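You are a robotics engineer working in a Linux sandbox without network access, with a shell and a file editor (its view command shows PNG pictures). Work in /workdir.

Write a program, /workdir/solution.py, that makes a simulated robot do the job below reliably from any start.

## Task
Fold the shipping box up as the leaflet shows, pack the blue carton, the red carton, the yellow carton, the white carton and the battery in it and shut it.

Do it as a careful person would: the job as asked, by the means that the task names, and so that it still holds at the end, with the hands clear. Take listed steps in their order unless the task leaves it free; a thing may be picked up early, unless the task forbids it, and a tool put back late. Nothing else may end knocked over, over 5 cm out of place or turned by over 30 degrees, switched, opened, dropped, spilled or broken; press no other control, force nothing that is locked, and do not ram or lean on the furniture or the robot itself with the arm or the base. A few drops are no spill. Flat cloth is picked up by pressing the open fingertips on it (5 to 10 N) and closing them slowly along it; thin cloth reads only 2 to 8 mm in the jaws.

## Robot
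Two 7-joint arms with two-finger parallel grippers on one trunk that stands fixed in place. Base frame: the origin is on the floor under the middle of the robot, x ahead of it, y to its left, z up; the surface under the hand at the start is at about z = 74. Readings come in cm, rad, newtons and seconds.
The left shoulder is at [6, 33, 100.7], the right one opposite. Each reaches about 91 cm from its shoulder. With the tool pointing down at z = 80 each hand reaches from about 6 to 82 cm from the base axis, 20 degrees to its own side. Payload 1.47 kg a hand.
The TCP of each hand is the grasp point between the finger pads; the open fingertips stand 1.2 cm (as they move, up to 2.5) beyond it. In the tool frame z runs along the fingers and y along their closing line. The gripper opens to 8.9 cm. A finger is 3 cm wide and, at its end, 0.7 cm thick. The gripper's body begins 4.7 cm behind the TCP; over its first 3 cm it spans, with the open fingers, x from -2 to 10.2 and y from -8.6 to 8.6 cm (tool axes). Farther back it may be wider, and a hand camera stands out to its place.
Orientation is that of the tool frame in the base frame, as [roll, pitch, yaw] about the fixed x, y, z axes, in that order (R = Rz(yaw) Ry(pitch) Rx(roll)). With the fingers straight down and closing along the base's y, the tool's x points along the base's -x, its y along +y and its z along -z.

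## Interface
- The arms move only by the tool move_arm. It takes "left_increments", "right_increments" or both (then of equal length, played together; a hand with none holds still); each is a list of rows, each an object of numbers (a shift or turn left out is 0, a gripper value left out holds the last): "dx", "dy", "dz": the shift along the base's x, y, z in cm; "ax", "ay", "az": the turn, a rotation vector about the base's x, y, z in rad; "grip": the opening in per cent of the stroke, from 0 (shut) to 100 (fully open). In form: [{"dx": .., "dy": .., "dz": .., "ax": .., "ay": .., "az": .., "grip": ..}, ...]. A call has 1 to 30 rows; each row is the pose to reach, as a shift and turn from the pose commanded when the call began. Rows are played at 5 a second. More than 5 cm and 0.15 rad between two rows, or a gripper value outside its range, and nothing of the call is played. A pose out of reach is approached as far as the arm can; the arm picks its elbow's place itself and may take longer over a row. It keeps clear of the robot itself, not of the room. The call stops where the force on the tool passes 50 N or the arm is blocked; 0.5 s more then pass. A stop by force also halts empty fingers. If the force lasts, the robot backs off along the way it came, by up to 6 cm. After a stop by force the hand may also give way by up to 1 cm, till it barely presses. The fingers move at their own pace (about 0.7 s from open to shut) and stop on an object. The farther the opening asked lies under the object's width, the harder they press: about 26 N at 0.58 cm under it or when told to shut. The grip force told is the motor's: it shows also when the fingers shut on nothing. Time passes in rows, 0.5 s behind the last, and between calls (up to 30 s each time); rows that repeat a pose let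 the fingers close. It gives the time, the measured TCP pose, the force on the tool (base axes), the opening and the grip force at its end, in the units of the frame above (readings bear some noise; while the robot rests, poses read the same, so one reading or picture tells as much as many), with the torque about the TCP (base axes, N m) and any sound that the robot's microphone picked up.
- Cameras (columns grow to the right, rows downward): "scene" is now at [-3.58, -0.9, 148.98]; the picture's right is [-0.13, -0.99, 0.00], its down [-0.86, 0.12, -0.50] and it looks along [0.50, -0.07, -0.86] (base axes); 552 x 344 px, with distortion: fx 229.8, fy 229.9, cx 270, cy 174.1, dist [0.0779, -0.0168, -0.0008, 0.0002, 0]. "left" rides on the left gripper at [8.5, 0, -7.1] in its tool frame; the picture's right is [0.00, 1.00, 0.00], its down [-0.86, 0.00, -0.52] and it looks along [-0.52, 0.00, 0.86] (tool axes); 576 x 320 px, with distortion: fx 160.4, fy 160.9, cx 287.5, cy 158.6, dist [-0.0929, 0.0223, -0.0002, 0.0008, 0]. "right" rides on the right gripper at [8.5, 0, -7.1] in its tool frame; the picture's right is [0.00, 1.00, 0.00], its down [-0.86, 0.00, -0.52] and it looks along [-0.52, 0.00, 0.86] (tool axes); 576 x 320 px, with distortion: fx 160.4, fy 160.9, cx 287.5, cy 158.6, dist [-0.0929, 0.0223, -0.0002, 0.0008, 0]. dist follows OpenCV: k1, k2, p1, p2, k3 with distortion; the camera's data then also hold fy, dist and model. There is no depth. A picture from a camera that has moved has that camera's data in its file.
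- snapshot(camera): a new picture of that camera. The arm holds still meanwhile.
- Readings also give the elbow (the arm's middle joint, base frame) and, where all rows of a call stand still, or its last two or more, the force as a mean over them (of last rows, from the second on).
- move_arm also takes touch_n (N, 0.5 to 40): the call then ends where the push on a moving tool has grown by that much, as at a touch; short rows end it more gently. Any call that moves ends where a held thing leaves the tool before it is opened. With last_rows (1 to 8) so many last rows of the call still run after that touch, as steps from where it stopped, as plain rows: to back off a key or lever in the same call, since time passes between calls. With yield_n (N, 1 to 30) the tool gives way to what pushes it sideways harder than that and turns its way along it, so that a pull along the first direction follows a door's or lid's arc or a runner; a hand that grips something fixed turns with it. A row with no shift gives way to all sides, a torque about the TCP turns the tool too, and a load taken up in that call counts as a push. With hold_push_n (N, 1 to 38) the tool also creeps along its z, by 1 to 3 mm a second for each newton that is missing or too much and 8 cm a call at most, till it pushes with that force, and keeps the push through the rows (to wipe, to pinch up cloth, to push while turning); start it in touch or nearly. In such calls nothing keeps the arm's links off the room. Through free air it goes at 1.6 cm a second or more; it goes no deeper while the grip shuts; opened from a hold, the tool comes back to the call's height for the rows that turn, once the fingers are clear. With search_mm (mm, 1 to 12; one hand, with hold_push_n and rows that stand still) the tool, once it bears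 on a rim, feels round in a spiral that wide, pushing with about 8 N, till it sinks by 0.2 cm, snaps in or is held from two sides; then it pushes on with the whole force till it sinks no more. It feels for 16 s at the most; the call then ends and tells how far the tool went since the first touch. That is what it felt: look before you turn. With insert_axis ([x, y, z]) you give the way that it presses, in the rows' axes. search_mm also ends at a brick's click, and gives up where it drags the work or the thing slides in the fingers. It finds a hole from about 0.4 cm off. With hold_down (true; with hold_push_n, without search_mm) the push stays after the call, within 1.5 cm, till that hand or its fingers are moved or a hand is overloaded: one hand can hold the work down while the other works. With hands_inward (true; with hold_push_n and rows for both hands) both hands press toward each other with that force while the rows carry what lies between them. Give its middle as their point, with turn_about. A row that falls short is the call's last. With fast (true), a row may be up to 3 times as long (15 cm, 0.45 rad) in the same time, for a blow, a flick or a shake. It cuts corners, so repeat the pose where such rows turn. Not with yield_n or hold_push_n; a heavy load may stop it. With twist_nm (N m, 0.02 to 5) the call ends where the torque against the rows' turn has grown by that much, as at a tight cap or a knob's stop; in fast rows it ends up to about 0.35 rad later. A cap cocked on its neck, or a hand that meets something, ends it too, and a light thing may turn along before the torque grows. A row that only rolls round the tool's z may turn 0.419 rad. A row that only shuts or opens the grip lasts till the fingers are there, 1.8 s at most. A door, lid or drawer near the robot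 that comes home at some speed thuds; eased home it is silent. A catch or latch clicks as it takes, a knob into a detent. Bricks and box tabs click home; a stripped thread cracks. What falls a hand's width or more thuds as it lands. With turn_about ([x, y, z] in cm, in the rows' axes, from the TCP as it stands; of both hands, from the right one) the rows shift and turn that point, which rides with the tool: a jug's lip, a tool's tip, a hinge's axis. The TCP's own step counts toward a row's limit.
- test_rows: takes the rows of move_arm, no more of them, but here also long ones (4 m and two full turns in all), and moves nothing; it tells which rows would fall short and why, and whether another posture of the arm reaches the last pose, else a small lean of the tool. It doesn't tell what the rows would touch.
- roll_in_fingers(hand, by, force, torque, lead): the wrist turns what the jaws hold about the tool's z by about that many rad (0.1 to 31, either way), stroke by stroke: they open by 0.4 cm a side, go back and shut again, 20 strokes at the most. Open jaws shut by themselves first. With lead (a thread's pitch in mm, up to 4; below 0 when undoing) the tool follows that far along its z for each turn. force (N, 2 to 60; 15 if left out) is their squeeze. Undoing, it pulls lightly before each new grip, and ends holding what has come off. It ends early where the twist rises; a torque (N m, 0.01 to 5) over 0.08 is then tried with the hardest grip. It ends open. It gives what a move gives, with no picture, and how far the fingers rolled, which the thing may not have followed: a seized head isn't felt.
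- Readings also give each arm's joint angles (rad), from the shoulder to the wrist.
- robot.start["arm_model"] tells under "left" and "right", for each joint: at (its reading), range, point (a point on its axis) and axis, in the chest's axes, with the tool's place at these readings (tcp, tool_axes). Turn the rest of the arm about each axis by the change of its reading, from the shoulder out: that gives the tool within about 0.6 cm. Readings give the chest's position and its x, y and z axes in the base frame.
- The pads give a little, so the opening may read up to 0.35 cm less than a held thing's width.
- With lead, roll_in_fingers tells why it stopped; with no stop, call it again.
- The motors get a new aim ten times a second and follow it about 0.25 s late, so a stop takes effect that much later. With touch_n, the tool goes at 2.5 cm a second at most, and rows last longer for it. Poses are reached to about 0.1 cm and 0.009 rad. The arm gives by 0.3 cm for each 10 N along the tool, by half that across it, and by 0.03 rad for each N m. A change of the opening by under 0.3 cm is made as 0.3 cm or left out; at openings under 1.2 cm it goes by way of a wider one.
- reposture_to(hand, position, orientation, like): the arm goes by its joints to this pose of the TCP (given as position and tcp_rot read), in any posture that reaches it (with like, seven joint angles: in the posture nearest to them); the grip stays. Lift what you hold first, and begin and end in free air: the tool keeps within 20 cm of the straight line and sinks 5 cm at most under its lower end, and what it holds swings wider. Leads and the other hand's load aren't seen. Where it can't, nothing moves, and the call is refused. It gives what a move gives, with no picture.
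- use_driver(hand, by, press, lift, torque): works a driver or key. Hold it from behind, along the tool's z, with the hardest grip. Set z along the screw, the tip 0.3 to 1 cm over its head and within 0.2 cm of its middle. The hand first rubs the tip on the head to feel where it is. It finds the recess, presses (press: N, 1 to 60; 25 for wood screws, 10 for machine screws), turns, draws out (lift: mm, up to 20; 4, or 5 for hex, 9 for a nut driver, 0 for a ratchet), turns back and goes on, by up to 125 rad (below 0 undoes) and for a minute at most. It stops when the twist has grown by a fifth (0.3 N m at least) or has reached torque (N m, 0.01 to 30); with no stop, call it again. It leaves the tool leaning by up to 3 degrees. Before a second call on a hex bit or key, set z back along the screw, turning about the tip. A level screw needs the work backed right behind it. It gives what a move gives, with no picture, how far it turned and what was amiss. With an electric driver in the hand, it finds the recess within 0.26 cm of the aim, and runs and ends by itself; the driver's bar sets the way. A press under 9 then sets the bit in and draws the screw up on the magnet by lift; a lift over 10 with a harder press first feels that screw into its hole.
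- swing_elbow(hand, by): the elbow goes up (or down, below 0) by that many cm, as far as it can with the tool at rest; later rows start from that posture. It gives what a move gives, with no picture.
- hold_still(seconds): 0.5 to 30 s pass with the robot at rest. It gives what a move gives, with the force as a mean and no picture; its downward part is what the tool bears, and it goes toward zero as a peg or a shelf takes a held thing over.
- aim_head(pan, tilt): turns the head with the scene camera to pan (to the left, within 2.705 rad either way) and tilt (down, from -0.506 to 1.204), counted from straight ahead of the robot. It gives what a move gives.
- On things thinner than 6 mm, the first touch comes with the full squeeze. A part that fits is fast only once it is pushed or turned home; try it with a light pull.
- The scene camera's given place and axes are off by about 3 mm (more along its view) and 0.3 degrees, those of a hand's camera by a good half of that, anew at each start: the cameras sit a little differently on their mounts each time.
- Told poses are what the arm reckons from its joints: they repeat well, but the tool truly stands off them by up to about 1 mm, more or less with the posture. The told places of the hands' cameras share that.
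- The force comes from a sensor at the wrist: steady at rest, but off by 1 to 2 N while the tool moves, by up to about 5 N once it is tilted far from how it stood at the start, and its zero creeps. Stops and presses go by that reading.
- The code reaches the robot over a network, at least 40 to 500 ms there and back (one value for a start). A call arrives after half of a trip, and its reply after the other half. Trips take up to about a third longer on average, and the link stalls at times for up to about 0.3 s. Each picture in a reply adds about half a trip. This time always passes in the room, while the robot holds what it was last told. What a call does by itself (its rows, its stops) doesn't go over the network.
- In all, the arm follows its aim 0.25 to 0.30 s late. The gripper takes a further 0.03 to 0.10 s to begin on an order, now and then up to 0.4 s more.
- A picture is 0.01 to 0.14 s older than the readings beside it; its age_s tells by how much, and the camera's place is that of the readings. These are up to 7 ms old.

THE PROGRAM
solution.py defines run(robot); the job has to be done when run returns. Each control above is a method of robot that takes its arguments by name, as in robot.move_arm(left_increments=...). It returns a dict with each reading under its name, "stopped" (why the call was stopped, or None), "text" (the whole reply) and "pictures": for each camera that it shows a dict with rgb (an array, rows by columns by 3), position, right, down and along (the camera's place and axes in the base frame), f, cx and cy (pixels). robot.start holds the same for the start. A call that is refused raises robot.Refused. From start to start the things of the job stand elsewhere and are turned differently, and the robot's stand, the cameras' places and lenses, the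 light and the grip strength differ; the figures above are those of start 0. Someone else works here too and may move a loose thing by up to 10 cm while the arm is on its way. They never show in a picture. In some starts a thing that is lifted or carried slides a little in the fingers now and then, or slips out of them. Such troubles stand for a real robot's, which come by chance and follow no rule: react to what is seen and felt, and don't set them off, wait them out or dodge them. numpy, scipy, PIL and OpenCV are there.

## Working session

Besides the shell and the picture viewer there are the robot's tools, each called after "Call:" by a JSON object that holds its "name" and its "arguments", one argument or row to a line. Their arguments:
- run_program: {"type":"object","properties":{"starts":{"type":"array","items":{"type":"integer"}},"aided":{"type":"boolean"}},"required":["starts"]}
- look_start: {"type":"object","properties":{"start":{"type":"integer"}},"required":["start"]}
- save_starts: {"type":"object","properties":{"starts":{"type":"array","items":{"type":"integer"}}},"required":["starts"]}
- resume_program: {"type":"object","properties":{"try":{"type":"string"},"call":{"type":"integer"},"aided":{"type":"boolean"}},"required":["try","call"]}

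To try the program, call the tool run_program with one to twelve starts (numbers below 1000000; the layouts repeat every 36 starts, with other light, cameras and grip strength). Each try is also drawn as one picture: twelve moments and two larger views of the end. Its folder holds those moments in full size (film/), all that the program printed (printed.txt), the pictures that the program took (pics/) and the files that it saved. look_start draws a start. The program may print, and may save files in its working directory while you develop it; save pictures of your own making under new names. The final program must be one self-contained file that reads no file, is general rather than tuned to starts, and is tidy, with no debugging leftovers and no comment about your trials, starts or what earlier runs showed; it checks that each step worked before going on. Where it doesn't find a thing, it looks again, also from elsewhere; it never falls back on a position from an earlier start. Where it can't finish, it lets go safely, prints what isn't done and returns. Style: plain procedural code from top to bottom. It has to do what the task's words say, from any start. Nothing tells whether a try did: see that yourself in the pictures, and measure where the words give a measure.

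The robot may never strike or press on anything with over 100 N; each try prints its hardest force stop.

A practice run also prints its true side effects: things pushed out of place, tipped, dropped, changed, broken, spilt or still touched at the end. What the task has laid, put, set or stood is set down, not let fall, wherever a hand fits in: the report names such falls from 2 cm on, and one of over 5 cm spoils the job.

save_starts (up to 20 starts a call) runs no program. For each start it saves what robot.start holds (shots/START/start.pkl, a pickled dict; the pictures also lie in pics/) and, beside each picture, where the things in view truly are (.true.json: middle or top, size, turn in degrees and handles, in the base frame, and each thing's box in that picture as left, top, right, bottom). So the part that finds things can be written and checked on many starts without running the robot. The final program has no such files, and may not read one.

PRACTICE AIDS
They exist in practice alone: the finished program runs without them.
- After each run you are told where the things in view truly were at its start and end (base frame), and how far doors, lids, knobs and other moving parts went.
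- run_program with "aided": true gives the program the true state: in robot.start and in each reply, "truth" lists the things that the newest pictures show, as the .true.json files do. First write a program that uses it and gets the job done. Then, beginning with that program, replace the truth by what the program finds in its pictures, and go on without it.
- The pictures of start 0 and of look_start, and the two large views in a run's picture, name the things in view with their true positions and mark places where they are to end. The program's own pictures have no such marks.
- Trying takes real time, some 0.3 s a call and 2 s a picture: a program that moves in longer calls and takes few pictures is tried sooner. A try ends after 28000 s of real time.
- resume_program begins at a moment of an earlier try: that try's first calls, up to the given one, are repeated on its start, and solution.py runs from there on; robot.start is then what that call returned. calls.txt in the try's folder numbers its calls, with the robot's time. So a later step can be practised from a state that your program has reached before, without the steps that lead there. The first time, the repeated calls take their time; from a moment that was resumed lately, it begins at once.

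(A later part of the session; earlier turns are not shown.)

```bash
cd /workdir; cat src/b_model.py
```

```text
# ---------------------------------------------------------------- the box as panels and creases

def make_panels():
    """Each panel's parent, a point on its crease, the bearing in which it leaves the crease, and its outline."""
    def both_halves(half):
        return half + [(u, -v) for u, v in reversed(half)]

    panels = {
        "floor": (None, (0, 0), 0, both_halves([(-7.15, 9.15), (7.15, 9.15)])),
        "front wall": ("floor", (-7.15, 0), 180, both_halves([(-11.97, 9.2), (-7.15, 9.2)])),
        "wall top": ("front wall", (-11.97, 0), 180, both_halves([(-12.66, 9.0), (-11.97, 9.0)])),
        "inner wall": ("wall top", (-12.66, 0), 180, both_halves([
            (-17.3, 3.2), (-17.6, 3.4), (-17.6, 6.7), (-17.3, 6.9), (-17.3, 8.6), (-12.66, 8.9)])),
        "back wall": ("floor", (7.15, 0), 0, both_halves([(7.15, 9.2), (11.95, 9.2)])),
        "lid": ("back wall", (11.95, 0), 0, both_halves([(11.95, 8.8), (25.25, 8.8)])),
        "lid flap": ("lid", (25.25, 0), 0, both_halves([(25.25, 8.2), (29.5, 7.2)])),
    }
    for s, side in HAND.items():
        for name, parent, crease, out, outline in (
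                ("side", "floor", (0, 9.15), 90, [(-6.9, 9.15), (-6.9, 14.0), (6.9, 14.0), (6.9, 9.15)]),
                ("front ear", f"{side} side", (-6.82, 0), 180,
                 [(-12.85, 9.35), (-12.85, 12.9), (-10.8, 13.8), (-6.82, 13.85), (-6.82, 9.35)]),
                ("back ear", f"{side} side", (6.82, 0), 0,
                 [(6.82, 9.35), (6.82, 13.85), (10.5, 13.85), (12.45, 12.9), (12.45, 9.35)]),
                ("lid wing", "lid", (0, 8.76), 90,
                 [(12.6, 8.76), (13.1, 10.2), (14.5, 11.4), (17.2, 12.8), (23.2, 12.8), (24.7, 8.76)])):
            panels[f"{side} {name}"] = parent, (crease[0], crease[1] * s), out * s, [(u, v * s) for u, v in outline][::s]
    return panels


PANELS = make_panels()
HALF_CARD = 0.15


def panel_frames(place, fold):
    """For each panel the shift and rotation that take its points on the flat blank to the base frame."""
    origin, axes = frame(*place)
    frames = {None: (origin + HALF_CARD * axes[:, 2], axes)}
    for name, (parent, crease, out, _) in PANELS.items():
        shift, rotation = frames[parent]
        bend, pivot = turn(level(out - 90), fold[name]), np.array([*crease, 0])
        frames[name] = shift + rotation @ (pivot - bend @ pivot), rotation @ bend
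    return frames


def panel_grid(name, pitch):
    """Points spread over a panel of the flat blank."""
    outline = np.array(PANELS[name][3], np.float32)
    low, high = outline.min(0) + 0.05, outline.max(0) - 0.05
    us, vs = (np.linspace(a, b, int((b - a) / pitch) + 2) for a, b in zip(low, high))
    return np.array([(u, v, 0) for u in us for v in vs if cv2.pointPolygonTest(outline, (u, v), False) >= 0])


GRIDS = {name: panel_grid(name, 0.7) for name in PANELS}


def box_points():
    frames = panel_frames(S.box, S.fold)
    return np.vstack([frames[name][0] + grid @ frames[name][1].T for name, grid in GRIDS.items()])


def ground(x, y):
    """The height of what an item at this place lies on."""
    u, v, _ = to_box((x, y, TABLE))
    return 2 * HALF_CARD if abs(u) < 7 and abs(v) < 9 else 0.0


# ---------------------------------------------------------------- what stands in the way

CELL, CELLS = 0.5, 121


def map_cells(centre):
    steps = (np.arange(CELLS) - CELLS // 2) * CELL
    return np.stack(np.meshgrid(centre[0] + steps, centre[1] + steps, indexing="ij"), -1)


def cell_of(centre, points):
    return tuple(np.clip(np.round((points[:, :2] - centre) / CELL).astype(int) + CELLS // 2, 0, CELLS - 1).T)


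def footprint(cells, name, margin):
    x, y, yaw, size = S.items[name]
    local = np.abs((cells - (x, y)) @ turn(Z, yaw)[:2, :2])
    return (local < np.array(size[:2]) / 2 + margin).all(-1)


def height_map(name):
    """How high things stand round an item, which is itself left out."""
    centre = np.array(S.items[name][:2])
    cells = map_cells(centre)
    heights = clutter_heights(cells)
    for other in S.items:
        heights[footprint(cells, other, 1.0)] = 0
    for other in set(S.items) - {name}:
        heights[footprint(cells, other, 0)] = S.items[other][3][2] + ground(*S.items[other][:2])
    card = box_points()
    card = card[card[:, 2] > TABLE + 1]
    np.maximum.at(heights, cell_of(centre, card), card[:, 2] - TABLE)
    return centre, heights, ndimage.maximum_filter(heights, 3), ndimage.maximum_filter(heights, 7)


def collisions(heights, points):
    """A measure of how many of the points are in or near something."""
    cells, z = cell_of(heights[0], points), points[:, 2] - TABLE
    inside, near = (z < heights[2][cells]).sum(), ((z < heights[3][cells] + 1) & (heights[3][cells] > 0)).sum()
    return np.sqrt(inside) + 0.1 * np.sqrt(near) + (z < 0.1).sum()


def elbow_room(heights, point):
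    """The distance from a point to the nearest thing."""
    taken = map_cells(heights[0])[heights[1] > 0]
    return np.linalg.norm(taken - point[:2], axis=1).min() if len(taken) else np.inf


def visit_item(name):
    """Brings a hand's camera over an item and finds out how it lies.  Returns that hand."""
    point = np.array([*S.items[name][:2], TABLE])
    v = to_box(point)[1]
    s = int(np.sign(v)) if abs(v) > 10 else LEFT if point[1] > S.box[1] else RIGHT
    if ground(*point[:2]):
        s = RIGHT if ITEMS[name][1][1] < 0 or name == "yellow carton" else LEFT
    away = (point - shoulder(s)) * [1, 1, 0]
    camera = bearing(away)
    watch = watch_pose(shoulder(s) + level(camera) * min(np.linalg.norm(away) - 5, 68), camera, 15)
    high = lambda pose: (pose[0] + 5 * Z, *pose[1:])
    play({s: [high(park_pose(s)), high(watch), watch]})
    look_at_item(s, name)
    return s
```

```bash
cd /workdir; cat src/c_steps.py
```

```text
# ---------------------------------------------------------------- holding and moving the box

def brace(s, push=np.zeros(3)):
    """Brings the hand that bears on the box's floor to 24 N down and to the given level push on the card."""
    load = force(s)
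    play({s: shifted(S.aim[s], np.r_[(load + push)[:2] / 14, (load[2] - 24) / 30])}, step=0.3)


def hold_floor(s):
    """Pins the box to the table with the shut fingers, leaning away from the other hand."""
    rotation = lean(90 * s, 25)
    play({s: [tip((1.5, 1.8 * s, z), rotation) for z in (10, 7)]})
    play({s: tip((1.5, 1.8 * s, -0.3), rotation)}, touch=8)
    if tip_place(s)[2] > 0.9:
        raise Snag("something lies under the holding hand")
    brace(s)
    if force(s)[2] < 15:
        brace(s)


def hold_front(s, depth=1.9):
    """Grips the finished front wall, leaning away from the other hand."""
    rotation = lean(90 * s, 25, -90 * s)
    grip = np.array([-6.8, 4.5 * s, depth])
    play({s: [tip(grip - back * rotation[:, 2], rotation, 2.6) for back in (9, 6.5 - depth)]})
    if play({s: tip(grip, rotation, 2.6)}, touch=6):
        raise Snag("the fingers missed the front wall")
    play({s: [tip(grip, rotation, gap) for gap in (1.4, 0, 0)]})
    if not 0.6 < reading(s, "finger_gap") < 1.4:
        raise Snag("the front wall is not between the fingers")


def take_hold(s, hold):
    """Sees to it that hand s holds the box in the given way and that the other hand has looked where the box is."""
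    for _ in range(3):
        if S.holder == (s, hold):
            return
        let_go()
        before = S.box[:2]
        S.holder = s, hold
        hold(s)
        look_at_box()
        if np.hypot(*np.subtract(S.box[:2], before)) > 1.5:
            let_go()
    raise Snag("the box does not stay put")


def let_go():
    """Takes the holding hand off the box."""
    if S.holder:
        s, hold = S.holder
        S.holder = None
        position, rotation, _ = S.aim[s]
        gap = 0 if hold is hold_floor else 2.6
        play({s: [(position, rotation, gap)] * 2 + [(position - 7 * rotation[:, 2], rotation, gap)]})
        park(s)


def box_path(*places):
    """The holding hand's poses that take the box through these places (x, y, yaw, tilt)."""
    position, rotation, gap = S.aim[S.holder[0]]
    origin, axes = frame(*S.box)
    frames = [frame(*place) for place in places]
    return [(o + a @ axes.T @ (position - origin), a @ axes.T @ rotation, gap) for o, a in frames]


def move_box(x, y, yaw, tilt=0.0):
    goal = np.array([x, y, yaw, tilt])
    count = int(np.abs((goal - S.box) / [1.2, 1.2, 4, 4]).max()) + 1
    play({S.holder[0]: box_path(*np.linspace(S.box, goal, count + 1)[1:])})
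    S.box = tuple(goal)


def item_outline(name):
    """Points round the foot of an item, in the base frame."""
    x, y, yaw, size = S.items[name]
    return np.array([[x, y, TABLE] + level(yaw) * i * size[0] / 2 + level(yaw + 90) * j * size[1] / 2
                     for i in (-1, -0.5, 0, 0.5, 1) for j in (-1, 1)])


def loose_outlines():
    loose = [item_outline(name) for name in S.items if name not in S.packed]
    return np.vstack(loose) if loose else np.full((1, 3), 1e3)


def open_spots(shifts):
    """The places, among these shifts, that the box can be slid to and turned at without touching anything."""
    here, things = np.array(S.box[:2]), loose_outlines()[:, :2]
    room = min(13.2, np.linalg.norm(things - here, axis=1).min())
    spots = [here]
    for shift in shifts:
        way = here + np.linspace(0, 1, 8)[:, None] * shift
        in_lane = abs((way[-1] - S.blank[:2]) @ level(S.blank[2] + 90)[:2]) < 10
        if in_lane and way[-1, 0] > S.table_front + 10 and np.linalg.norm(way[:, None] - things, axis=2).min() >= room:
            spots.append(way[-1])
    return spots


def spots_around():
    return open_spots([np.array([i, j]) for i in range(-12, 13) for j in range(-12, 13) if np.hypot(i, j) <= 12])


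def awkwardness(spot):
    """How far a place of the box lies from where both hands work best."""
    return np.hypot(1.5 * (spot[0] - 43), spot[1])


def handy_spot():
    return min(spots_around(), key=awkwardness)


def draw_near():
    """Slides the box along its own length toward the robot, so that the flat lid stays on free table."""
    spots = open_spots([-level(S.box[2])[:2] * way for way in np.arange(2, 10.1, 0.5)])
    spot = min(spots, key=lambda p: abs(p[0] - 45))
    if abs(spot[0] - S.box[0]) > 0.5:
        move_box(*spot, S.box[2])
        look_at_box()


# ---------------------------------------------------------------- folding

def lift_edge(s, hinge, out, width, camera, angles, shrink):
    """Raises the free edge of a panel that lies flat: one pad pushes on the edge and takes it up by friction."""
    way = level(out)

    def at(radius, angle=0, z=0.05):
        point = hinge + way * radius * cosd(angle) + Z * (z + radius * sind(angle))
        return tip(point, lean(out, 6 + angle / 3, camera), 6, way)

    brace(-s, 4 * way)
    # The finger comes down over the card and goes out over the edge, so that it cannot land on a thing beside it.
    play({s: [at(width - 1.5, z=9), at(width - 1.5, z=3), at(width - 1.5, z=1.5), at(width - 1, z=0.9)]})
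    radius = width - 0.7
    play({s: [at(width + 1.7, z=0.9)] + [at(width + 0.7, z=z) for z in (0.7, 0.2, -0.15, -0.3)]
          + [at(width, z=-0.35)] + [at(radius, z=z) for z in (-0.4, -0.25, -0.15, -0.05, 0.05)]}, step=1)
    radius -= np.clip((10 - force(s) @ way) / 12, -0.5, 0.6)
    play({s: [at(radius)] * 2 + [at(radius - shrink * angle / 50, angle) for angle in angles]})
    lifted = force(s) @ way > 1.5
    play({s: shifted(S.aim[s], 2.5 * way + 0.5 * Z)}, step=1)
    if not lifted:
        raise Snag("the edge slid off the finger")


def fold_side(s):
    """Stands a side wall up.  It is bent far over and held there, since the crease springs back."""
    take_hold(-s, hold_floor)
    if S.fold[f"{HAND[s]} side"] < 14:
        lift_edge(s, 9.15 * s * V, 90 * s, 4.85, 0, np.r_[1:15:2, 16:53:4], 0)
    rotation = lean(90 * s, 33)

    def at(angle):
        height = max(0.6, 0.15 + 3.8 * sind(angle) - 0.5 * cosd(angle))
        return tip((0, s * (9.15 + 3.8 * cosd(angle) + 0.5 * sind(angle)), height), rotation)

    play({s: [tip((0, 16.8 * s, 4.5), rotation), tip((0, 15 * s, 1.7), rotation), tip((0, 14.3 * s, 0.7), rotation)]
          + [at(angle) for angle in np.linspace(15, 144, 14)]}, step=2.5)
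    wait(6)
    play({s: [at(angle) for angle in (130, 115, 100, 90, 80, 70)] + [tip((0, 14 * s, 9), rotation)]}, step=2.5)


def fold_ear(s, end):
    """Swings an ear (end -1: front, +1: back) into the box and pinches it toward its side wall to set the crease."""
    take_hold(-s, hold_floor if end < 0 else hold_front)
    inner = -s * V
    wall = 9.2 + 2.5 * cosd(min(90, S.fold[f"{HAND[s]} side"]))

    def at(angle, z=2.6, aside=0):
        u = 8.32 + 4.2 * cosd(angle) + 0.15 * sind(angle)
        v = wall - 4.2 * sind(angle) + 0.15 * cosd(angle) + (0.9 if angle < 90 else 0) + aside
        return tip((end * u, s * v, z), lean(180, max(0, 12 * end * cosd(min(angle, 90)))), 6.5, inner)

    def pinch(gap, z=2.6):
        return tip((end * 1.6, s * (9.3 - gap), z), lean(), gap, inner)

    play({s: [at(0, 9, 1.6), at(0, 6, 1.6)]})
    if play({s: at(0, aside=1.6)}, touch=6):
        raise Snag("a finger came down on something")
    play({s: [at(angle) for angle in np.linspace(0, 115, 12)] + [pinch(4.5), pinch(3), pinch(1.7)]}, step=2.5)
    wait(3)
    play({s: [pinch(4), pinch(4, 9)]}, step=2.5)


def clamp_side(s):
    """Changes the holding hand from the floor to its side wall, which it holds upright."""
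    upright, inward = lean(), lean(-90 * s, 1.5)
    S.holder = s, clamp_side
    play({s: [raised(s, 9), tip((2.5, 9.7 * s, 7), upright, 4), tip((2.5, 9.7 * s, 2), upright, 4),
              tip((2.5, 9.7 * s, 1), upright, 4)]
          + [tip((2.5, 9.15 * s, z), inward, gap) for z, gap in ((0.9, 0.8), (0.9, 0), (0.9, 0), (0.55, 0))]})
    if not 0.1 < reading(s, "finger_gap") < 0.7:
        raise Snag("the side wall is not between the fingers")


def fold_front(s):
    """Raises the front wall, rolls its inner half over the ears and presses the tabs into the floor."""
    take_hold(-s, hold_floor)
    camera, v = 90 * s, 1.5 * s
    curled = S.fold["wall top"] + S.fold["inner wall"] > 50
    if S.fold["front wall"] < 12:
        lift_edge(s, -7.15 * U, 180, 10.15, camera, np.r_[1:12:1.2, 13:30:2, 32:54:3], 0.6)
    clamp_side(-s)

    def leaning(tilt):
        """Toward the robot, and somewhat to the hand's own side, which keeps the wrist within its range."""
        return turn(V, -tilt) @ lean(90 * s, 0.6 * tilt, camera)

    slanted, upright = leaning(28), leaning(0)

    def behind(angle):
        height = max(1.0, 0.15 + 9 * sind(angle) - 0.5 * cosd(angle))
        return tip((-7.15 - 9 * cosd(angle) - 0.75 * sind(angle), v, height), slanted)

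    def over(angle):
        """The inner finger takes the inner wall round the wall's top while the outer one backs the wall."""
        tilt = np.interp(angle, [40, 110], [28, 0])
        top = np.array([-7.15, v, 4.97]) + 0.69 * slope(90 - np.interp(angle, [0, 20, 90, 180], [0, 12, 52, 62]))
        point = (top + np.interp(angle, [70, 160], [4.2, 3.7]) * slope(90 - angle)
                 + (0.15 + max(0, 0.7 * cosd(angle + tilt))) * slope(180 - angle))
        return tip(point, leaning(tilt), np.clip((point[0] + 7.3) / cosd(tilt), 0, 6), U)

    if curled:
        play({s: [tip((-8.2, v, 11), upright, 8.5), tip((-9.0, v, 9), upright, 7.5), tip((-9, v, 4), upright, 7.5)]})
    else:
        play({s: [tip((-20.5, v, 6), slanted), tip((-18.4, v, 2), slanted), tip((-17.7, v, 1), slanted)]
              + [behind(angle) for angle in np.linspace(10, 88, 10)]}, step=2.5)
    for first in (5, 65, 125):
        play({s: [over(angle) for angle in range(first, first + 60, 5)]})
        if np.linalg.norm(force(s)) > 18:
            raise Snag("the inner wall jams")
    pinch = tip((-6.8, v, 1.6), upright)
    play({s: [pinch] * 3})
    if not 0.7 < reading(s, "finger_gap") < 1.25:
        raise Snag("the inner wall is not down against the front wall")
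    seat_tabs(s)


def seat_tabs(s):
    """While hand s pinches the doubled front wall, the other presses on its top until both tabs click home."""
    other, pinch = -s, S.aim[s]
    rotation = lean(90 * other, 35)
    opened = with_gap(S.aim[other], 3.1)
    S.holder = None
    play({other: [opened, shifted(opened, 8 * Z), tip((-3, 8.5 * other, 10), rotation)]
          + [tip((-6.6, 6.5 * other, z), rotation) for z in (8, 6.5, 5.8, 5.3, 4.9, 4.6)]})
    S.clicks = 0
    for z in (4.2, 3.9, 3.65, 3.4):
        play({other: tip((-6.6, 6.5 * other, z), rotation)}, step=0.2)
        if S.clicks >= 2 or np.linalg.norm(force(other)) > 40:
            break
    play({s: shifted(pinch, -0.8 * Z)}, step=0.2)
    play({s: [with_gap(shifted(pinch, -0.5 * Z), 1.3)] * 2 + [with_gap(pinch, 3.1), with_gap(shifted(pinch, 8 * Z), 3.1)]})
    play({other: [tip((-6.6, 6.5 * other, z), rotation) for z in (4.8, 5.6, 9)]})
    park(other)


def lid_hinge(wall):
    """The crease between the back wall, at this angle, and the lid."""
    return np.array([7.15, 0, 0.15]) + 4.8 * slope(wall)


def raise_back(s):
    """Tips the box so that a finger gets under the lid, sets it down again and pushes the back wall upright."""
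    take_hold(-s, hold_front)
    move_box(*S.box[:3], 20)
    move_box(*handy_spot(), -20 * -s, 20)
    flat = (*S.box[:3], 0.0)
    lowering = box_path(*[(*flat[:3], tilt) for tilt in (15, 10, 5, 0)])
    S.box = flat

    def at(angle):
        tilt = np.interp(angle, [36, 60], [50, 72])
        height = 0.15 + 11.3 * sind(angle) - (2.3 * cosd(tilt) + 1.1) / sind(tilt)
        return tip((8.75 + 11.3 * cosd(angle), 10.5 * s, height), lean(90 * s, tilt))

    play({s: [tip((17.5, 20 * s, 11), lean(90 * s, 50)), tip((17.5, 16 * s, 4.5), lean(90 * s, 50)), at(34)]}, step=3)
    play({s: [at(angle) for angle in (34, 36, 40, 45)], -s: lowering})
    play({s: [at(angle) for angle in np.linspace(50, 97, 9)]})
    wait(4)
    play({s: [at(angle) for angle in np.linspace(90, 50, 5)] + [tip((16, 19 * s, 10), lean(90 * s, 65))]})


def in_plane(out, along, skew, flip):
    """Tool rotation that lies in a panel's plane and comes in from its edge `out`, skewed toward `along`."""
    z = -(cosd(skew) * out + sind(skew) * along)
    x = flip * (sind(skew) * out - cosd(skew) * along)
    return np.array([x, np.cross(z, x), z]).T


def crease(s, at, first, last, rest):
    """Grips a panel of the lid by its faces, bends it from the first angle to the last and eases it back to rest."""
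    play({s: [at(first, 7, 10), at(first, 7), at(first, 0.8), at(first), at(first)]})
    if not 0.1 < reading(s, "finger_gap") < 0.7:
        play({s: [at(first, 7), at(first, 7, 10)]})
        raise Snag("the card is not between the fingers")
    play({s: [at(angle) for angle in np.linspace(first, last, int((last - first) / 7.5) + 2)[1:]]})
    wait(2)
    play({s: [at(angle) for angle in np.linspace(last, rest, 5)[1:]] + [at(rest, 3), at(rest, 3, 8)]})


def fold_flap(s):
    take_hold(-s, hold_front)
    face_lid(s)
    lid = S.fold["back wall"] + S.fold["lid"]
    hinge = lid_hinge(S.fold["back wall"]) + 13.3 * slope(lid) + 5.2 * s * V

    def at(angle, gap=0, back=0):
        rotation = in_plane(s * V, slope(lid + angle), 30, 1)
        return tip(hinge + 2.1 * slope(lid + angle) - back * rotation[:, 2], rotation, gap)

    crease(s, at, max(15, S.fold["lid flap"]), 112, 62)


def fold_wing(s):
    take_hold(-s, hold_front)
    face_lid(s)
    lid = S.fold["back wall"] + S.fold["lid"]
    hinge = lid_hinge(S.fold["back wall"]) + 8.6 * slope(lid) + 8.76 * s * V

    def at(angle, gap=0, back=0):
        out = s * V * cosd(angle) + slope(lid + 90) * sind(angle)
        rotation = in_plane(out, slope(lid), 20, -1)
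        return tip(hinge + 1.3 * out - back * rotation[:, 2], rotation, gap)

    crease(s, at, max(20, S.fold[f"{HAND[s]} lid wing"]), 104, 58)


def face_lid(s):
    """Turns the box so that the lid comes within easy reach of hand s."""
    if abs(S.box[2] - 20 * s) > 8:
        move_box(*handy_spot(), 20 * s)
        look_at_box()


# ---------------------------------------------------------------- packing

def hand_points(pose):
    """Points on the outside of the fingers, the gripper, its camera and the wrist, in the base frame."""
    position, rotation, gap = pose
    finger = ((0, 0), (0, 0.7), (2, 0), (2, 1.2), (3.5, 1.3), (5, 2.8), (6, 3.7), (7.5, 4.2), (9, 4.2))
    points = [(x, side * (gap / 2 + out), -back) for back, out in finger for x in (-1.45, 0, 1.45) for side in (-1, 1)]
    points += [(x, y, -7.2) for x in (-3, 0, 3) for y in (-4, -2, 0, 2, 4)]
    points += [(x, y, z) for x, z in ((5, -8), (7.3, -7.5), (9.3, -8.5), (11.2, -10), (10, -13)) for y in (-3, 0, 3)]
    points += [(5 * cosd(a), 5 * sind(a), -back) for a in range(0, 360, 45) for back in (13, 18, 24, 30)]
    return position + fingertip(rotation, gap) + np.array(points) @ rotation.T


def grip_pose(point, camera, tilt, gap, back=0.0):
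    """Fingers round a thing that stands at a point (base frame), leaning away from the camera's bearing."""
    rotation = lean(camera + 180, tilt, camera)
    fingers = point + Z * (0.5 + 1.1 * sind(tilt)) - back * rotation[:, 2]
    return fingers - fingertip(rotation, gap), rotation, gap


def unwound(s, point, camera):
    """The camera's bearing counted so that it stays within the wrist's range, and how far it turns the wrist."""
    outward = bearing(point - shoulder(s))
    return outward + wrap(camera - outward), abs(wrap(camera - outward))


def choose_grip(s, name, heights):
    """The easiest grip on an item that the arm reaches without touching anything else."""
    x, y, yaw, size = S.items[name]
    point, options = np.array([x, y, TABLE + ground(x, y)]), []
    for skew in (0, -15, 15, -30, 30) + ((-75, 75, 90) if size[0] < 6.5 else ()):
        lengthwise = abs(skew) > 45
        width = size[0] if lengthwise else size[1]
        off = abs(wrap(skew, 90))
        span = width * cosd(off) + size[1] * sind(off) if lengthwise else width / cosd(off) + 2.9 * sind(off) / cosd(off)
        for slack in (2.0, 1.0):
            gap = min(span + slack, STROKE - 0.1)
            for flip in (0, 180):
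                camera, winding = unwound(s, point, yaw + skew + flip)
                for tilt in (0, 14, 28, 42) if winding < 135 else ():
                    pose = grip_pose(point, camera, tilt, gap)
                    direct = not lengthwise and tilt < 30
                    cost = (off / 15 + tilt / 14 + winding / 120 + (2 - slack) + 5 * (not direct)
                            + 5 * max(0, overreach(s, pose)) + 4 * collisions(heights, hand_points(pose)))
                    options.append((cost, SimpleNamespace(point=point, camera=camera, tilt=tilt, gap=gap, width=width,
                                                          direct=direct)))
    return min(options, key=lambda option: option[0])[1]


def swing(start, end, tilt, gap, back=0.0):
    """Way points from one (point, camera bearing) to another, turning the wrist the way the bearings say."""
    count = int(abs(end[1] - start[1]) / 45) + 1
    return [grip_pose(start[0] + (end[0] - start[0]) * k, start[1] + (end[1] - start[1]) * k, tilt, gap, back)
            for k in np.arange(1, count + 1) / count]


def camera_bearing(s):
    return unwound(s, S.aim[s][0], bearing(S.aim[s][1][:, 0]))[0]


def pick(s, name, grip):
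    """Closes the fingers on an item, after a last look from just above it."""
    point = np.array([*S.items[name][:2], grip.point[2]])
    start = S.aim[s][0] * [1, 1, 0] + Z * (TABLE + 16), camera_bearing(s)
    above = point + 15 * Z - level(grip.camera) * 6 * sind(grip.tilt)
    play({s: swing(start, (above, grip.camera), grip.tilt, grip.gap)
          + [grip_pose(point, grip.camera, grip.tilt, grip.gap, 6)]})
    x, y, yaw, _ = S.items[name]
    look_at_item(s, name)
    if np.hypot(S.items[name][0] - x, S.items[name][1] - y) > 1.2 or abs(wrap(S.items[name][2] - yaw, 180)) > 12:
        raise Snag(f"the {name} has moved")
    grip.point = np.array([*S.items[name][:2], point[2]])
    grip.camera += wrap(S.items[name][2] - yaw, 180)
    play({s: [grip_pose(grip.point, grip.camera, grip.tilt, grip.gap, back) for back in (5, 3)]})
    if play({s: grip_pose(grip.point, grip.camera, grip.tilt, grip.gap)}, touch=5):
        raise Snag(f"a finger came down on something at the {name}")
    near = grip_pose(grip.point, grip.camera, grip.tilt, grip.width + 0.3)
    play({s: [near, with_gap(near, 0), with_gap(near, 0)]}, step=0.1)
    if abs(reading(s, "finger_gap") - grip.width) > 0.5:
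        play({s: [with_gap(near, grip.gap)] * 2})
        raise Snag(f"the {name} is not between the fingers")


def carry(s, grip, goal, camera):
    """Takes the gripped item round the lid and over the walls to a point, and sets it down there."""
    start, end = to_box(grip.point), to_box(goal)
    side = np.sign(start[1]) if abs(start[1]) > 6 else s
    corners = []
    if start[0] > 4 and abs(start[1]) < 21 and np.abs(start[:2]).max() > 10:
        corners.append((start[0], 21 * side, 0))
    if start[0] > 4 and np.abs(start[:2]).max() > 10 and abs(end[1]) < 10:
        corners.append((2, 21 * side, 0))
    way = [grip.point] + [to_base(corner) for corner in corners]
    if not corners:
        way.append((grip.point + goal) / 2)
    clear = 7.2 * Z
    poses = [grip_pose(grip.point + Z, grip.camera, grip.tilt, grip.width)]
    poses += [grip_pose(point + clear, grip.camera, grip.tilt, grip.width) for point in way]
    poses += swing((way[-1] + clear, grip.camera), (goal + clear, camera), grip.tilt, grip.width)
    play({s: [with_gap(pose, 0) for pose in poses]}, carrying=True)
    play({s: with_gap(grip_pose(goal + 3 * Z, camera, grip.tilt, grip.width), 0)}, step=1.5, carrying=True)
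    play({s: with_gap(grip_pose(goal - 0.05 * Z, camera, grip.tilt, grip.width), 0)}, step=0.4, touch=3, carrying=True)
    if tip_place(s)[2] > end[2] + 2.2:
        raise Snag("the item does not go down")
    opened = with_gap(S.aim[s], reading(s, "finger_gap") + 0.7)
    play({s: [opened] * 2 + [(opened[0] - back * opened[1][:, 2], *opened[1:]) for back in (2, 8)]})


def free_spot(s, name, grip, heights):
    """A bare place on the table, well within reach, where an item can be set down to be gripped anew."""
    spots = [grip.point + (i, j, 0) for i in range(-20, 21, 2) for j in range(-20, 21, 2)]

    def cost(point):
        upright = grip_pose(point, 0, 0, 0)
        beside = abs(to_box(point)[1]) < 17 or to_box(point)[1] * s < 0
        return (np.linalg.norm(point - grip.point) / 10 + max(0, overreach(s, upright) + 2) + 10 * beside
                + 10 * (point[0] < S.table_front + 6) + max(0, 9 - elbow_room(heights, point)))

    return min(spots, key=cost) * [1, 1, 0] + TABLE * Z


def in_place(name):
    """Whether an item lies in the box where it leaves room for the others and for the lid's wings and flap."""
    _, place, direction = ITEMS[name]
    x, y, yaw, _ = S.items[name]
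    off = np.abs(to_box((x, y, TABLE))[:2] - place) / ((1.2, 0.7) if direction == 0 else (0.7, 1.2))
    return off.max() < 1 and abs(wrap(yaw - S.box[2] - direction, 180)) < 12


def pack(name):
    """One go at bringing an item to its place in the box."""
    s = visit_item(name)
    if in_place(name):
        return
    heights = height_map(name)
    grip = choose_grip(s, name, heights)
    pick(s, name, grip)
    if grip.direct:
        _, place, direction = ITEMS[name]
        goal = to_base((*place, 0.3))
        camera = unwound(s, goal, S.box[2] - s * direction)[0]
    else:
        goal = free_spot(s, name, grip, heights)
        camera = unwound(s, goal, S.box[2] - 90 * s if grip.tilt < 30 else grip.camera)[0]
    carry(s, grip, goal, camera)
    S.items[name] = (goal[0], goal[1], camera + (90 if grip.width > 4 else 0), S.items[name][3])
    look_at_item(s, name)


def place_for_packing():
    """Puts the box where both hands reach into it and its open lid hangs over none of the items."""
    things = loose_outlines()

    def cost(place):
        origin, axes = frame(*place)
        u, v, _ = ((things - origin) @ axes).T
        gaps = np.hypot(np.maximum(np.abs(u - 15) - 7, 0), np.maximum(np.abs(v) - 11, 0))
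        far = max(overreach(s, grip_pose(origin + 5 * axes[:, 0], 0, 0, 0)) for s in HAND)
        return awkwardness(place) / 10 + abs(place[2]) / 15 + max(0, 8 - gaps.min()) + 3 * max(0, far)

    move_box(*min(((*spot, yaw) for spot in spots_around() for yaw in range(-40, 41, 5)), key=cost))


# ---------------------------------------------------------------- shutting

def cradle(s, wall, lid, out, ahead, gap, back=0.0, shift=(0, 0, 0)):
    """Half-open fingers straddling the crease between lid and wing: one behind the lid, one outside the wing."""
    wrist = np.array([0, sind(35) * s, cosd(35)])
    y = np.array([-0.6, 0.66 * s, -0.46])
    y -= wrist * (y @ wrist)
    y /= np.linalg.norm(y)
    x = np.cross(y, wrist) * np.sign(np.cross(y, wrist)[0])
    rotation = np.array([x, np.cross(x, wrist), -wrist]).T
    wing = lid_hinge(wall) + 9.5 * slope(wall + lid) + ahead * slope(wall + lid + 90) + (8.76 + out) * s * V + shift
    return tip(wing + 1.45 * x - gap / 2 * y + back * wrist, rotation, gap)


def shut_wings():
    """Both hands raise the lid, squeeze its wings in and lower them between the side walls."""
    def both(path, step=4.0):
        play({s: path(s) for s in HAND}, step)

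    def sag(lid):
        return np.interp(lid, [15, 55], [0, -0.4]), 0, np.interp(lid, [0, 8, 25, 50], [0, -0.25, -0.25, 0])

    start = S.fold["back wall"] + S.fold["lid"] - 9
    both(lambda s: [cradle(s, start, 0, 1.7, 0, 3, back) for back in (9, 0)])
    both(lambda s: [cradle(s, wall, 0, 1.7, 1.65 * (wall - start) / (90 - start), 3)
                    for wall in np.linspace(start, 90, 7)[1:]], 2)
    both(lambda s: [cradle(s, 90, 2, *squeeze) for squeeze in
                    ((1.0, 1.75, 3.2), (0.5, 2.1, 3.8), (-0.1, 2.4, 4.2), (-0.4, 2.4, 4.2))])
    for angles in ((8, 14, 20), (26, 32, 38), (44, 50, 56, 62)):
        both(lambda s: [cradle(s, 90, lid, -0.4, 2.4, 4.2, shift=sag(lid)) for lid in angles])
        if max(np.linalg.norm(force(s)) for s in HAND) > 12:
            both(lambda s: [cradle(s, 90, lid, 1.0, 2.4, 4.2) for lid in (angles[0], angles[0] / 2, 0)])
            raise Snag("a wing stands on a wall")
    both(lambda s: [cradle(s, 90, 62, 1.0, 2.4, 4.2, back, sag(62)) for back in (0, 10)])


def tuck_flap(s):
    """Bends the flap in behind the front wall and presses the lid home, while the other hand backs the box."""
    other, camera, v = -s, -90 * s, 2.5 * s
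    backing, start = lean(90 * other, 25), S.fold["back wall"] + S.fold["lid"] - 90

    def on_flap(lid, flap, radius, up=0):
        point = lid_hinge(90) + 13.3 * slope(90 + lid) + radius * slope(90 + lid + flap) + 0.15 * slope(lid + flap)
        return tip(point + v * V + up * Z, lean(180, 30, camera), 3.4, -U)

    play({other: [tip(point, backing) for point in ((11, 12 * other, 14), (11, 4 * other, 7), (10.5, 2 * other, 3),
                                                    (8.5, 2 * other, 3))],
          s: [on_flap(start, 45, 3, 8)] + [on_flap(start, 45, 3, 5)] * 3})
    play({s: [on_flap(start, *bend) for bend in ((45, 3), (65, 3), (80, 2.8), (95, 2.6), (105, 2.5), (112, 2.5))]
          + [on_flap(lid, 112, 2.4) for lid in np.linspace(start, 75, 6)[1:]]})
    u = tip_place(s, U)[0]

    def on_lid(z, tilt=0, gap=5.6):
        return tip((u, v, z), lean(180, tilt, camera), gap, U)

    play({s: [on_lid(7.1, 24, 3.8), on_lid(6.7, 15, 4.4), on_lid(6.2, 8, 5.2), on_lid(5.6)]})
    for z in (5.2, 4.9, 4.75):
        play({s: on_lid(z)}, step=0.2)
        if force(s)[2] > 6:
            break
    wait(2)
    play({s: on_lid(10), other: tip((11, 2 * other, 3), backing)})
    play({other: tip((11, 6 * other, 11), backing)})


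# ---------------------------------------------------------------- the job

def attempt(what, action, done, tries=3):
    """Does a step until a look shows that it has worked."""
    for _ in range(tries):
        if done():
            return
        stage(what)
        try:
            action()
        except (Snag, S.robot.Refused) as snag:
            print(f"{what}: {snag}")
            back_off()
        park(*[s for s in HAND if not S.holder or s != S.holder[0]])
        look_at_box()
    if not done():
        raise Stuck(what)


def back_off():
    """Opens the fingers and draws both hands back along their own axes."""
    S.holder = None
    for s in HAND:
        resync(s)
        position, rotation, _ = S.aim[s]
        gap = min(STROKE, reading(s, "finger_gap") + 1.5)
        play({s: [(position, rotation, gap), (position - 8 * rotation[:, 2], rotation, gap)]}, step=2)


def folded(panel, angle):
    return lambda: S.fold[panel] > angle


def fold_box():
    # The front wall is worked with the camera outward, which the wrist on one side allows better than the other.
    first = LEFT if S.box[2] < bearing(S.box) else RIGHT
    for s in (first, -first):
        attempt(f"folding up the {HAND[s]} side", lambda: fold_side(s), folded(f"{HAND[s]} side", 68))
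    for s in (-first, first):
        attempt(f"folding in the {HAND[s]} front ear", lambda: fold_ear(s, -1), folded(f"{HAND[s]} front ear", 80))
    attempt("locking the front wall", lambda: fold_front(first), folded("front wall", 80), 4)
    attempt("folding in the left back ear", lambda: (take_hold(RIGHT, hold_front), draw_near(), fold_ear(LEFT, 1)),
            folded("left back ear", 80))
    attempt("folding in the right back ear", lambda: fold_ear(RIGHT, 1), folded("right back ear", 80))
    attempt("raising the back wall", lambda: raise_back(RIGHT), folded("back wall", 30))
    attempt("folding the lid's flap", lambda: fold_flap(RIGHT), folded("lid flap", 48))
    for s in (RIGHT, LEFT):
        attempt(f"folding the {HAND[s]} wing", lambda: fold_wing(s), folded(f"{HAND[s]} lid wing", 45))


def pack_box():
    stage("place")
    take_hold(RIGHT, hold_front)
    place_for_packing()
    let_go()
    look_at_box()
    for name in ITEMS:
        attempt(f"packing the {name}", lambda: pack(name), lambda: name in S.items and in_place(name), 6)
        S.packed.append(name)


def hold_packed(s):
    hold_front(s, 3.2)


def shut_box():
    stage("square")
    spot = handy_spot()
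    if abs(S.box[2]) > 8 or awkwardness(S.box) > awkwardness(spot) + 3:
        take_hold(RIGHT, hold_packed)
        move_box(*spot, 0)
        let_go()
        look_at_box()
    attempt("lowering the wings into the box", shut_wings, folded("lid", 40))
    attempt("tucking in the flap", lambda: tuck_flap(LEFT), folded("lid", 84))


def run(robot):
    S.robot, S.reply = robot, robot.start
    S.aim = {s: (*measured(s), min(STROKE, reading(s, "finger_gap"))) for s in HAND}
    S.holder, S.clicks, S.packed, S.items = None, 0, [], {}
    try:
        survey()
        fold_box()
        pack_box()
        shut_box()
    except Stuck as stuck:
        print(f"Not finished: gave up at {stuck}.")
```

```bash
cd /workdir; cat tools/fake2.py; cat tools/kin.py; cat tools/cam.py; cat /tmp/d.py /tmp/f.py /tmp/h.py; cat tools/p.sh; cat tools/mont.py
```

```text
"""Runs the built program on the kinematic stand-in with true geometry; reports margins."""
import sys,io,contextlib,types; sys.path.insert(0,'/workdir/tools')
import numpy as np
import fake
from fake import Fake,spheres,NAMES
from kin import ARM
from lay import LAY
from room import frame as room
def build():
    src=''.join(open('/workdir/src/'+f).read() for f in ('a_motion.py','b_model.py','c_steps.py'))
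    src=src.replace('raise Snag(stop)','raise  Snag(stop)').replace('raise Snag("an arm','return str("an arm').replace('raise Snag(','str(')
    m=types.ModuleType('m'); exec(compile(src,'prog','exec'),m.__dict__); return m
AFTER={'left side':{'left side':80},'right side':{'right side':80},'left front ear':{'left front ear':97},'right front ear':{'right front ear':97},
 'locking':{'front wall':90,'wall top':92,'inner wall':88,'left side':90,'right side':90,'left front ear':90,'right front ear':90},'left back ear':{'left back ear':96},'right back ear':{'right back ear':96},
 'back wall':{'back wall':42},"lid's flap":{'lid flap':63},'left wing':{'left lid wing':58},'right wing':{'right lid wing':58},'lowering':{'back wall':90,'lid':57,'left lid wing':85,'right lid wing':85},'tucking':{'lid':90,'lid flap':90}}
def origin(s):
    f=room(s)
    if f: return f[0]
    return {21:np.array([39.2,47.]),23:np.array([39.2,42.])}[s]
def items(s):
    x,y,a=LAY[s]['box']; out={}
    for t in LAY[s]['items']:
        v=-(t['centre'][0]-x)*np.sin(np.radians(a))+(t['centre'][1]-y)*np.cos(np.radians(a))
        n={8.8:'red carton' if v>0 else 'blue carton',5.8:'yellow carton',5.2:'white carton',4.8:'battery'}[t['size'][0]]
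        out[n]=(t['centre'][0],t['centre'][1],t['yaw'],tuple(t['size']))
    return out
def clutter(o,P,grow=0):
    """true height of the fixed things at base xy"""
    x,y=P[...,0]-o[0],P[...,1]-o[1]; H=np.zeros(x.shape)
    for cx,cy,r,h in ((0,0,1.6,6.8),(0,0,1.0,8.8),(0,6.5,1.3,7.6),(0,12.5,1.3,6),(-7,3.5,2.1,2.8),(-7,11.5,2.3,3),(17,4.5,7,5.7),(17,4.5,9.5,2.5)):
        H=np.maximum(H,h*(np.hypot(x-cx,y-cy)<r+grow))
    H=np.maximum(H,np.where((y<-16+grow)&(y>-64-grow)&(x>41-grow)&(x<52),np.minimum(30,1+(x-41+grow)*3.7),0))
    H=np.maximum(H,np.where((y>0-grow)&(y<50)&(x>30-grow)&(x<42),np.minimum(30,1+(x-30+grow)*3.7),0))
    return H
class F(Fake):
    def check(s):
        m=s.m; sp={h:spheres(h,s.q[h],s.g[h]) for h in ARM}; a,b=sp['left'],sp['right']
        D=np.linalg.norm(a[:,None,:3]-b[None,:,:3],axis=2)-a[:,None,3]-b[None,:,3]; i,j=np.unravel_index(D.argmin(),D.shape)
        s.note('arms',D[i,j],NAMES[int(a[i,4])]+'/'+NAMES[int(b[j,4])])
        for h,a in sp.items():
            t,R,P,A=ARM[h].fk(s.q[h]); k=a[a[:,4]<4]; z=k[:,2]-k[:,3]-74-clutter(s.o,k,4); s.note('links',z.min(),h[0]+NAMES[int(k[z.argmin(),4])])
            pts=m.hand_points((t,R,s.g[h]))
            for grow in (0,1,2):
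                H=clutter(s.o,pts,grow); hit=(H>0)&(pts[:,2]-74<H+grow)
                if hit.any(): s.note('obs',grow,'%s%d@%s'%(h[0],np.argmax(hit),(pts[np.argmax(hit)]-[*s.o,74]).round().astype(int))); break
            z=pts[54:,2]-74; s.note('table',z.min(),h[0])
            if hasattr(m.S,'fold'):
              for n in m.S.items:
                if n in s.tag: continue
                hit=m.footprint(pts[:,:2],n,0.1)&(pts[:,2]-74<m.S.items[n][3][2])
                if hit.any(): s.note('item',-1,h[0]+':'+n[:3])
              if s.tag.startswith(('pack','place','square')) or s.transit:
                B=m.box_points(); B=B[B[:,2]>79.5]
                if len(B):
                    d=np.linalg.norm(pts[:,None]-B[None,::2],axis=2).min(1); s.note('lid',d.min(),'%s%d'%(h[0],d.argmin()))
            mg=np.minimum(s.q[h]-ARM[h].lo,ARM[h].hi-s.q[h]); s.note('joint',mg.min(),h[0]+str(mg.argmin()+1))
            s.note('stretch',70.1-np.linalg.norm(P[5]-P[1])-5.2,h[0])
def go(n,upto=None,its=None):
    m=build(); r=F(n); r.m=m; r.o=origin(n); r.transit=False; S=m.S; r.log=[]; r.calls=0
    def stage(t):
        r.tag=t.replace('folding ','').replace('the ','').replace('packing','pack'); r.full=t; r.log.append((r.tag,r.q['left'].round(1),r.q['right'].round(1),round(r.t),np.round(S.box).astype(int).tolist() if hasattr(S,'box') else ''))
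        if upto and upto in t: raise SystemExit
    def survey():
        stage('survey'); S.box=(*LAY[n]['box'],0.); S.blank=np.array(S.box); S.fold={k:0. for k in m.PANELS}; S.items=its or items(n); S.table_front=r.o[0]-13.3
        for s in (1,-1): m.play({s:m.with_gap(S.aim[s],0)}); m.set_posture(s,m.park_pose(s))
    park=m.park
    def park2(*h):
        if sys._getframe(1).f_code.co_name=='attempt':
            for k,v in AFTER.items():
                if k in r.full and not r.full.startswith('pack'): S.fold.update(v)
        r.transit=True; park(*h); r.transit=False
    cg=m.choose_grip
    def choose(s,name,h):
        g=cg(s,name,h)
        if g.tilt or not g.direct or abs(m.wrap(g.camera-S.items[name][2],180))>1 or g.gap<g.width+1.5: r.log.append(('GRIP',name[:3],'skew %.0f tilt %d gap %.1f'%(m.wrap(g.camera-S.items[name][2],180),g.tilt,g.gap),g.direct))
        return g
    m.stage=stage; m.survey=survey; m.park=park2; m.choose_grip=choose; m.look_at_box=lambda:None; m.look_at_item=lambda s,n:None; m.brace=lambda *a:None
    m.clutter_heights=lambda c:clutter(r.o,c,0.3)
    r.Refused=Fake.Refused
    try: m.run(r)
    except SystemExit: pass
    return r
LIM=dict(arms=4.5,links=3,obs=2,table=1.5,item=0,lid=1.5,joint=0.15,stretch=1.0,short=-0.15,jump=-0.45)
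def one(n):
    b=io.StringIO()
    with contextlib.redirect_stdout(b): r=go(n)
    return '== %d %s t=%.0f %s\n'%(n,np.round(LAY[n]['box']),r.t,' '.join(str(l) for l in r.log if l[0]=='GRIP'))+''.join('   '+l+'\n' for l in r.report(LIM))+b.getvalue()[:300]
if __name__=='__main__':
    from multiprocessing import Pool
    L=[int(a) for a in sys.argv[1:]] or range(36)
    with Pool(2) as p:
        for t in p.imap(one,L): print(t,end='',flush=True)
import numpy as np, pickle
from scipy.spatial.transform import Rotation as Rot
def rodr(a,t):
    K=np.array([[0,-a[2],a[1]],[a[2],0,-a[0]],[-a[1],a[0],0]]); return np.eye(3)+np.sin(t)*K+(1-np.cos(t))*K@K
class Arm:
    def __init__(s,m):
        s.q0=np.array(m['at']); s.lo,s.hi=np.array(m['range']).T; s.P=np.array(m['point'])+[0,0,100.7]
        s.A=np.array(m['axis']); s.A/=np.linalg.norm(s.A,axis=1)[:,None]
        s.t=np.array(m['tcp'])+[0,0,100.7]; s.R=Rot.from_matrix(np.array(m['tool_axes']).T).as_matrix()
    def fk(s,q):
        R=np.eye(3);t=np.zeros(3);P=[];A=[]
        for i in range(7):
            P.append(R@s.P[i]+t);A.append(R@s.A[i])
            Ri=rodr(s.A[i],q[i]-s.q0[i]); t=t+R@(s.P[i]-Ri@s.P[i]); R=R@Ri
        return R@s.t+t,R@s.R,np.array(P),np.array(A)
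    def ik(s,p,R,q,it=60,mid=0.0):
        q=np.array(q,float)
        for k in range(it):
            t,Rr,P,A=s.fk(q); e=np.r_[(p-t)/30,Rot.from_matrix(R@Rr.T).as_rotvec()]
            if np.abs(e).max()<1e-3: break
            J=np.r_[np.cross(A,t-P).T/30,A.T]
            free=np.ones(7)
            for _ in range(3):
                Jf=J*free; dq=Jf.T@np.linalg.solve(Jf@Jf.T+1e-3*np.eye(6),e)
                bad=((q<=s.lo+1e-6)&(dq<0))|((q>=s.hi-1e-6)&(dq>0))
                if not bad.any(): break
                free[bad]=0
            q=np.clip(q+dq*min(1,0.3/max(1e-9,np.abs(dq).max())),s.lo,s.hi)
        return q,np.linalg.norm(e[:3])*30,np.linalg.norm(e[3:])
_d=pickle.load(open('/workdir/shots/0/start.pkl','rb'))
ARM={h:Arm(_d['arm_model'][h]) for h in ('left','right')}
if __name__=='__main__':
    np.set_printoptions(precision=2,suppress=True,linewidth=200)
    print(ARM['right'].fk([1.536,0.091,-1.129,2.166,0.101,0.941,-1.222])[:3])
    for s in range(36):
        d=pickle.load(open(f'/workdir/shots/{s}/start.pkl','rb'))
        print(s,*[(np.array(d[h+'_position']).round().astype(int).tolist(),np.array(d[h+'_tcp_rot']).round(1).tolist(),np.array(d[h+'_joint angles']).round(1).tolist()) for h in ARM])
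import numpy as np, cv2, json, pickle
def K(p): return np.array([[p['f'],0,p['cx']],[0,p.get('fy',p['f']),p['cy']],[0,0,1.]])
def axes(p): return np.array([p['right'],p['down'],p['along']],float)
def ray(p,uv):
    n=cv2.undistortPoints(np.array(uv,float).reshape(-1,1,2),K(p),np.array(p['dist'],float)).reshape(-1,2)
    return np.c_[n,np.ones(len(n))]@axes(p)
def onplane(p,uv,z):
    d=ray(p,uv); o=np.array(p['position'],float)
    return o+d*((z-o[2])/d[:,2])[:,None]
def project(p,X):
    Xc=(np.array(X,float).reshape(-1,3)-np.array(p['position']))@axes(p).T
    x=Xc[:,0]/Xc[:,2];y=Xc[:,1]/Xc[:,2];r=x*x+y*y
    k1,k2,p1,p2,k3=p['dist']
    g=1+k1*r+k2*r*r+k3*r**3
    return np.c_[p['f']*(x*g+2*p1*x*y+p2*(r+2*x*x))+p['cx'],p.get('fy',p['f'])*(y*g+p1*(r+2*y*y)+2*p2*x*y)+p['cy']]
def load(path):
    from PIL import Image
    p=json.load(open(path.replace('.png','.json'))); p['rgb']=np.array(Image.open(path).convert('RGB')); return p
import sys; sys.path.insert(0,'/workdir/tools')
from fake2 import *
r=go(int(sys.argv[1]))
for l in r.log: print(*l)
print('\n'.join(r.report(LIM)))
import sys; sys.path.insert(0,'/workdir/tools')
import fake2
from fake2 import *
b0=fake2.build
def one(a):
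    n,first=a
    def build():
        m=b0()
        def fb():
            m.S.fold.update({'left side':80,'right side':80}); m.stage('lift'); cs=m.clamp_side; m.clamp_side=lambda s:(m.stage('front'),cs(s)); m.fold_front(first); raise SystemExit
        m.fold_box=fb; return m
    fake2.build=build; r=go(n); d=r.stats['front']
    return 'L %.2f %.2f '%(r.stats['lift']['joint'][0],r.stats['lift']['jump'][0])+' '.join('%s %5.2f %s'%(k[:3],d[k][0],d[k][1][:3]) for k in ('arms','joint','stretch','jump'))
if __name__=='__main__':
    from multiprocessing import Pool
    with Pool(2) as p: R=p.map(one,[(n,f) for n in range(36) for f in (1,-1)])
    for n in range(36):
        x,y,a=LAY[n]['box']; w=[a+90*s-np.degrees(np.arctan2(y-33*s,x-6)) for s in (1,-1)]
        print('%2d %3.0f %3.0f %3.0f'%(n,x,y,a),'w %4.0f'%w[0],R[2*n],'|| w %4.0f'%w[1],R[2*n+1])
import sys; sys.path.insert(0,'/workdir/tools')
import fake2
from fake2 import *
np.set_printoptions(precision=2,suppress=True,linewidth=200)
b0=fake2.build; n,first=int(sys.argv[1]),int(sys.argv[2])
def build():
    m=b0()
    def fb():
        m.S.fold.update({'left side':80,'right side':80}); m.stage('front'); m.fold_front(first); raise SystemExit
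    m.fold_box=fb; return m
fake2.build=build
c=F.check; last=[None]
def check(s):
    c(s); h='left' if first>0 else 'right'
    if s.tag=='front' and (last[0] is None or np.abs(last[0]-s.q[h]).max()>0.15):
        last[0]=s.q[h].copy(); t,R,P,A=ARM[h].fk(s.q[h]); print(s.m.to_box(t+2.4*R[:,2]).round(1),R[:,2].round(2),s.q[h],P[3].round())
F.check=check
go(n)
#!/bin/bash
d=$(ls -d /workdir/runs/*/ | tail -1); cut -c1-${1:-120} $d/printed.txt
import sys
from PIL import Image
# mont.py out cols scale [r] files
out,cols,sc=sys.argv[1],int(sys.argv[2]),float(sys.argv[3]); fs=sys.argv[4:]
rot=fs[0]=='r'
if rot: fs=fs[1:]
ims=[Image.open(f).convert('RGB') for f in fs]
ims=[m.rotate(180) if rot and 'scene' not in f else m for m,f in zip(ims,fs)]
ims=[m.resize((int(m.width*sc),int(m.height*sc)),Image.LANCZOS) for m in ims]
W=max(m.width for m in ims);H=max(m.height for m in ims)
o=Image.new('RGB',(W*cols,H*((len(ims)+cols-1)//cols)))
from PIL import ImageDraw
for i,m in enumerate(ims):
    ImageDraw.Draw(m).text((3,3),fs[i].split('/')[-1],fill=(255,255,0))
    o.paste(m,((i%cols)*W,(i//cols)*H))
o.save(out)
```

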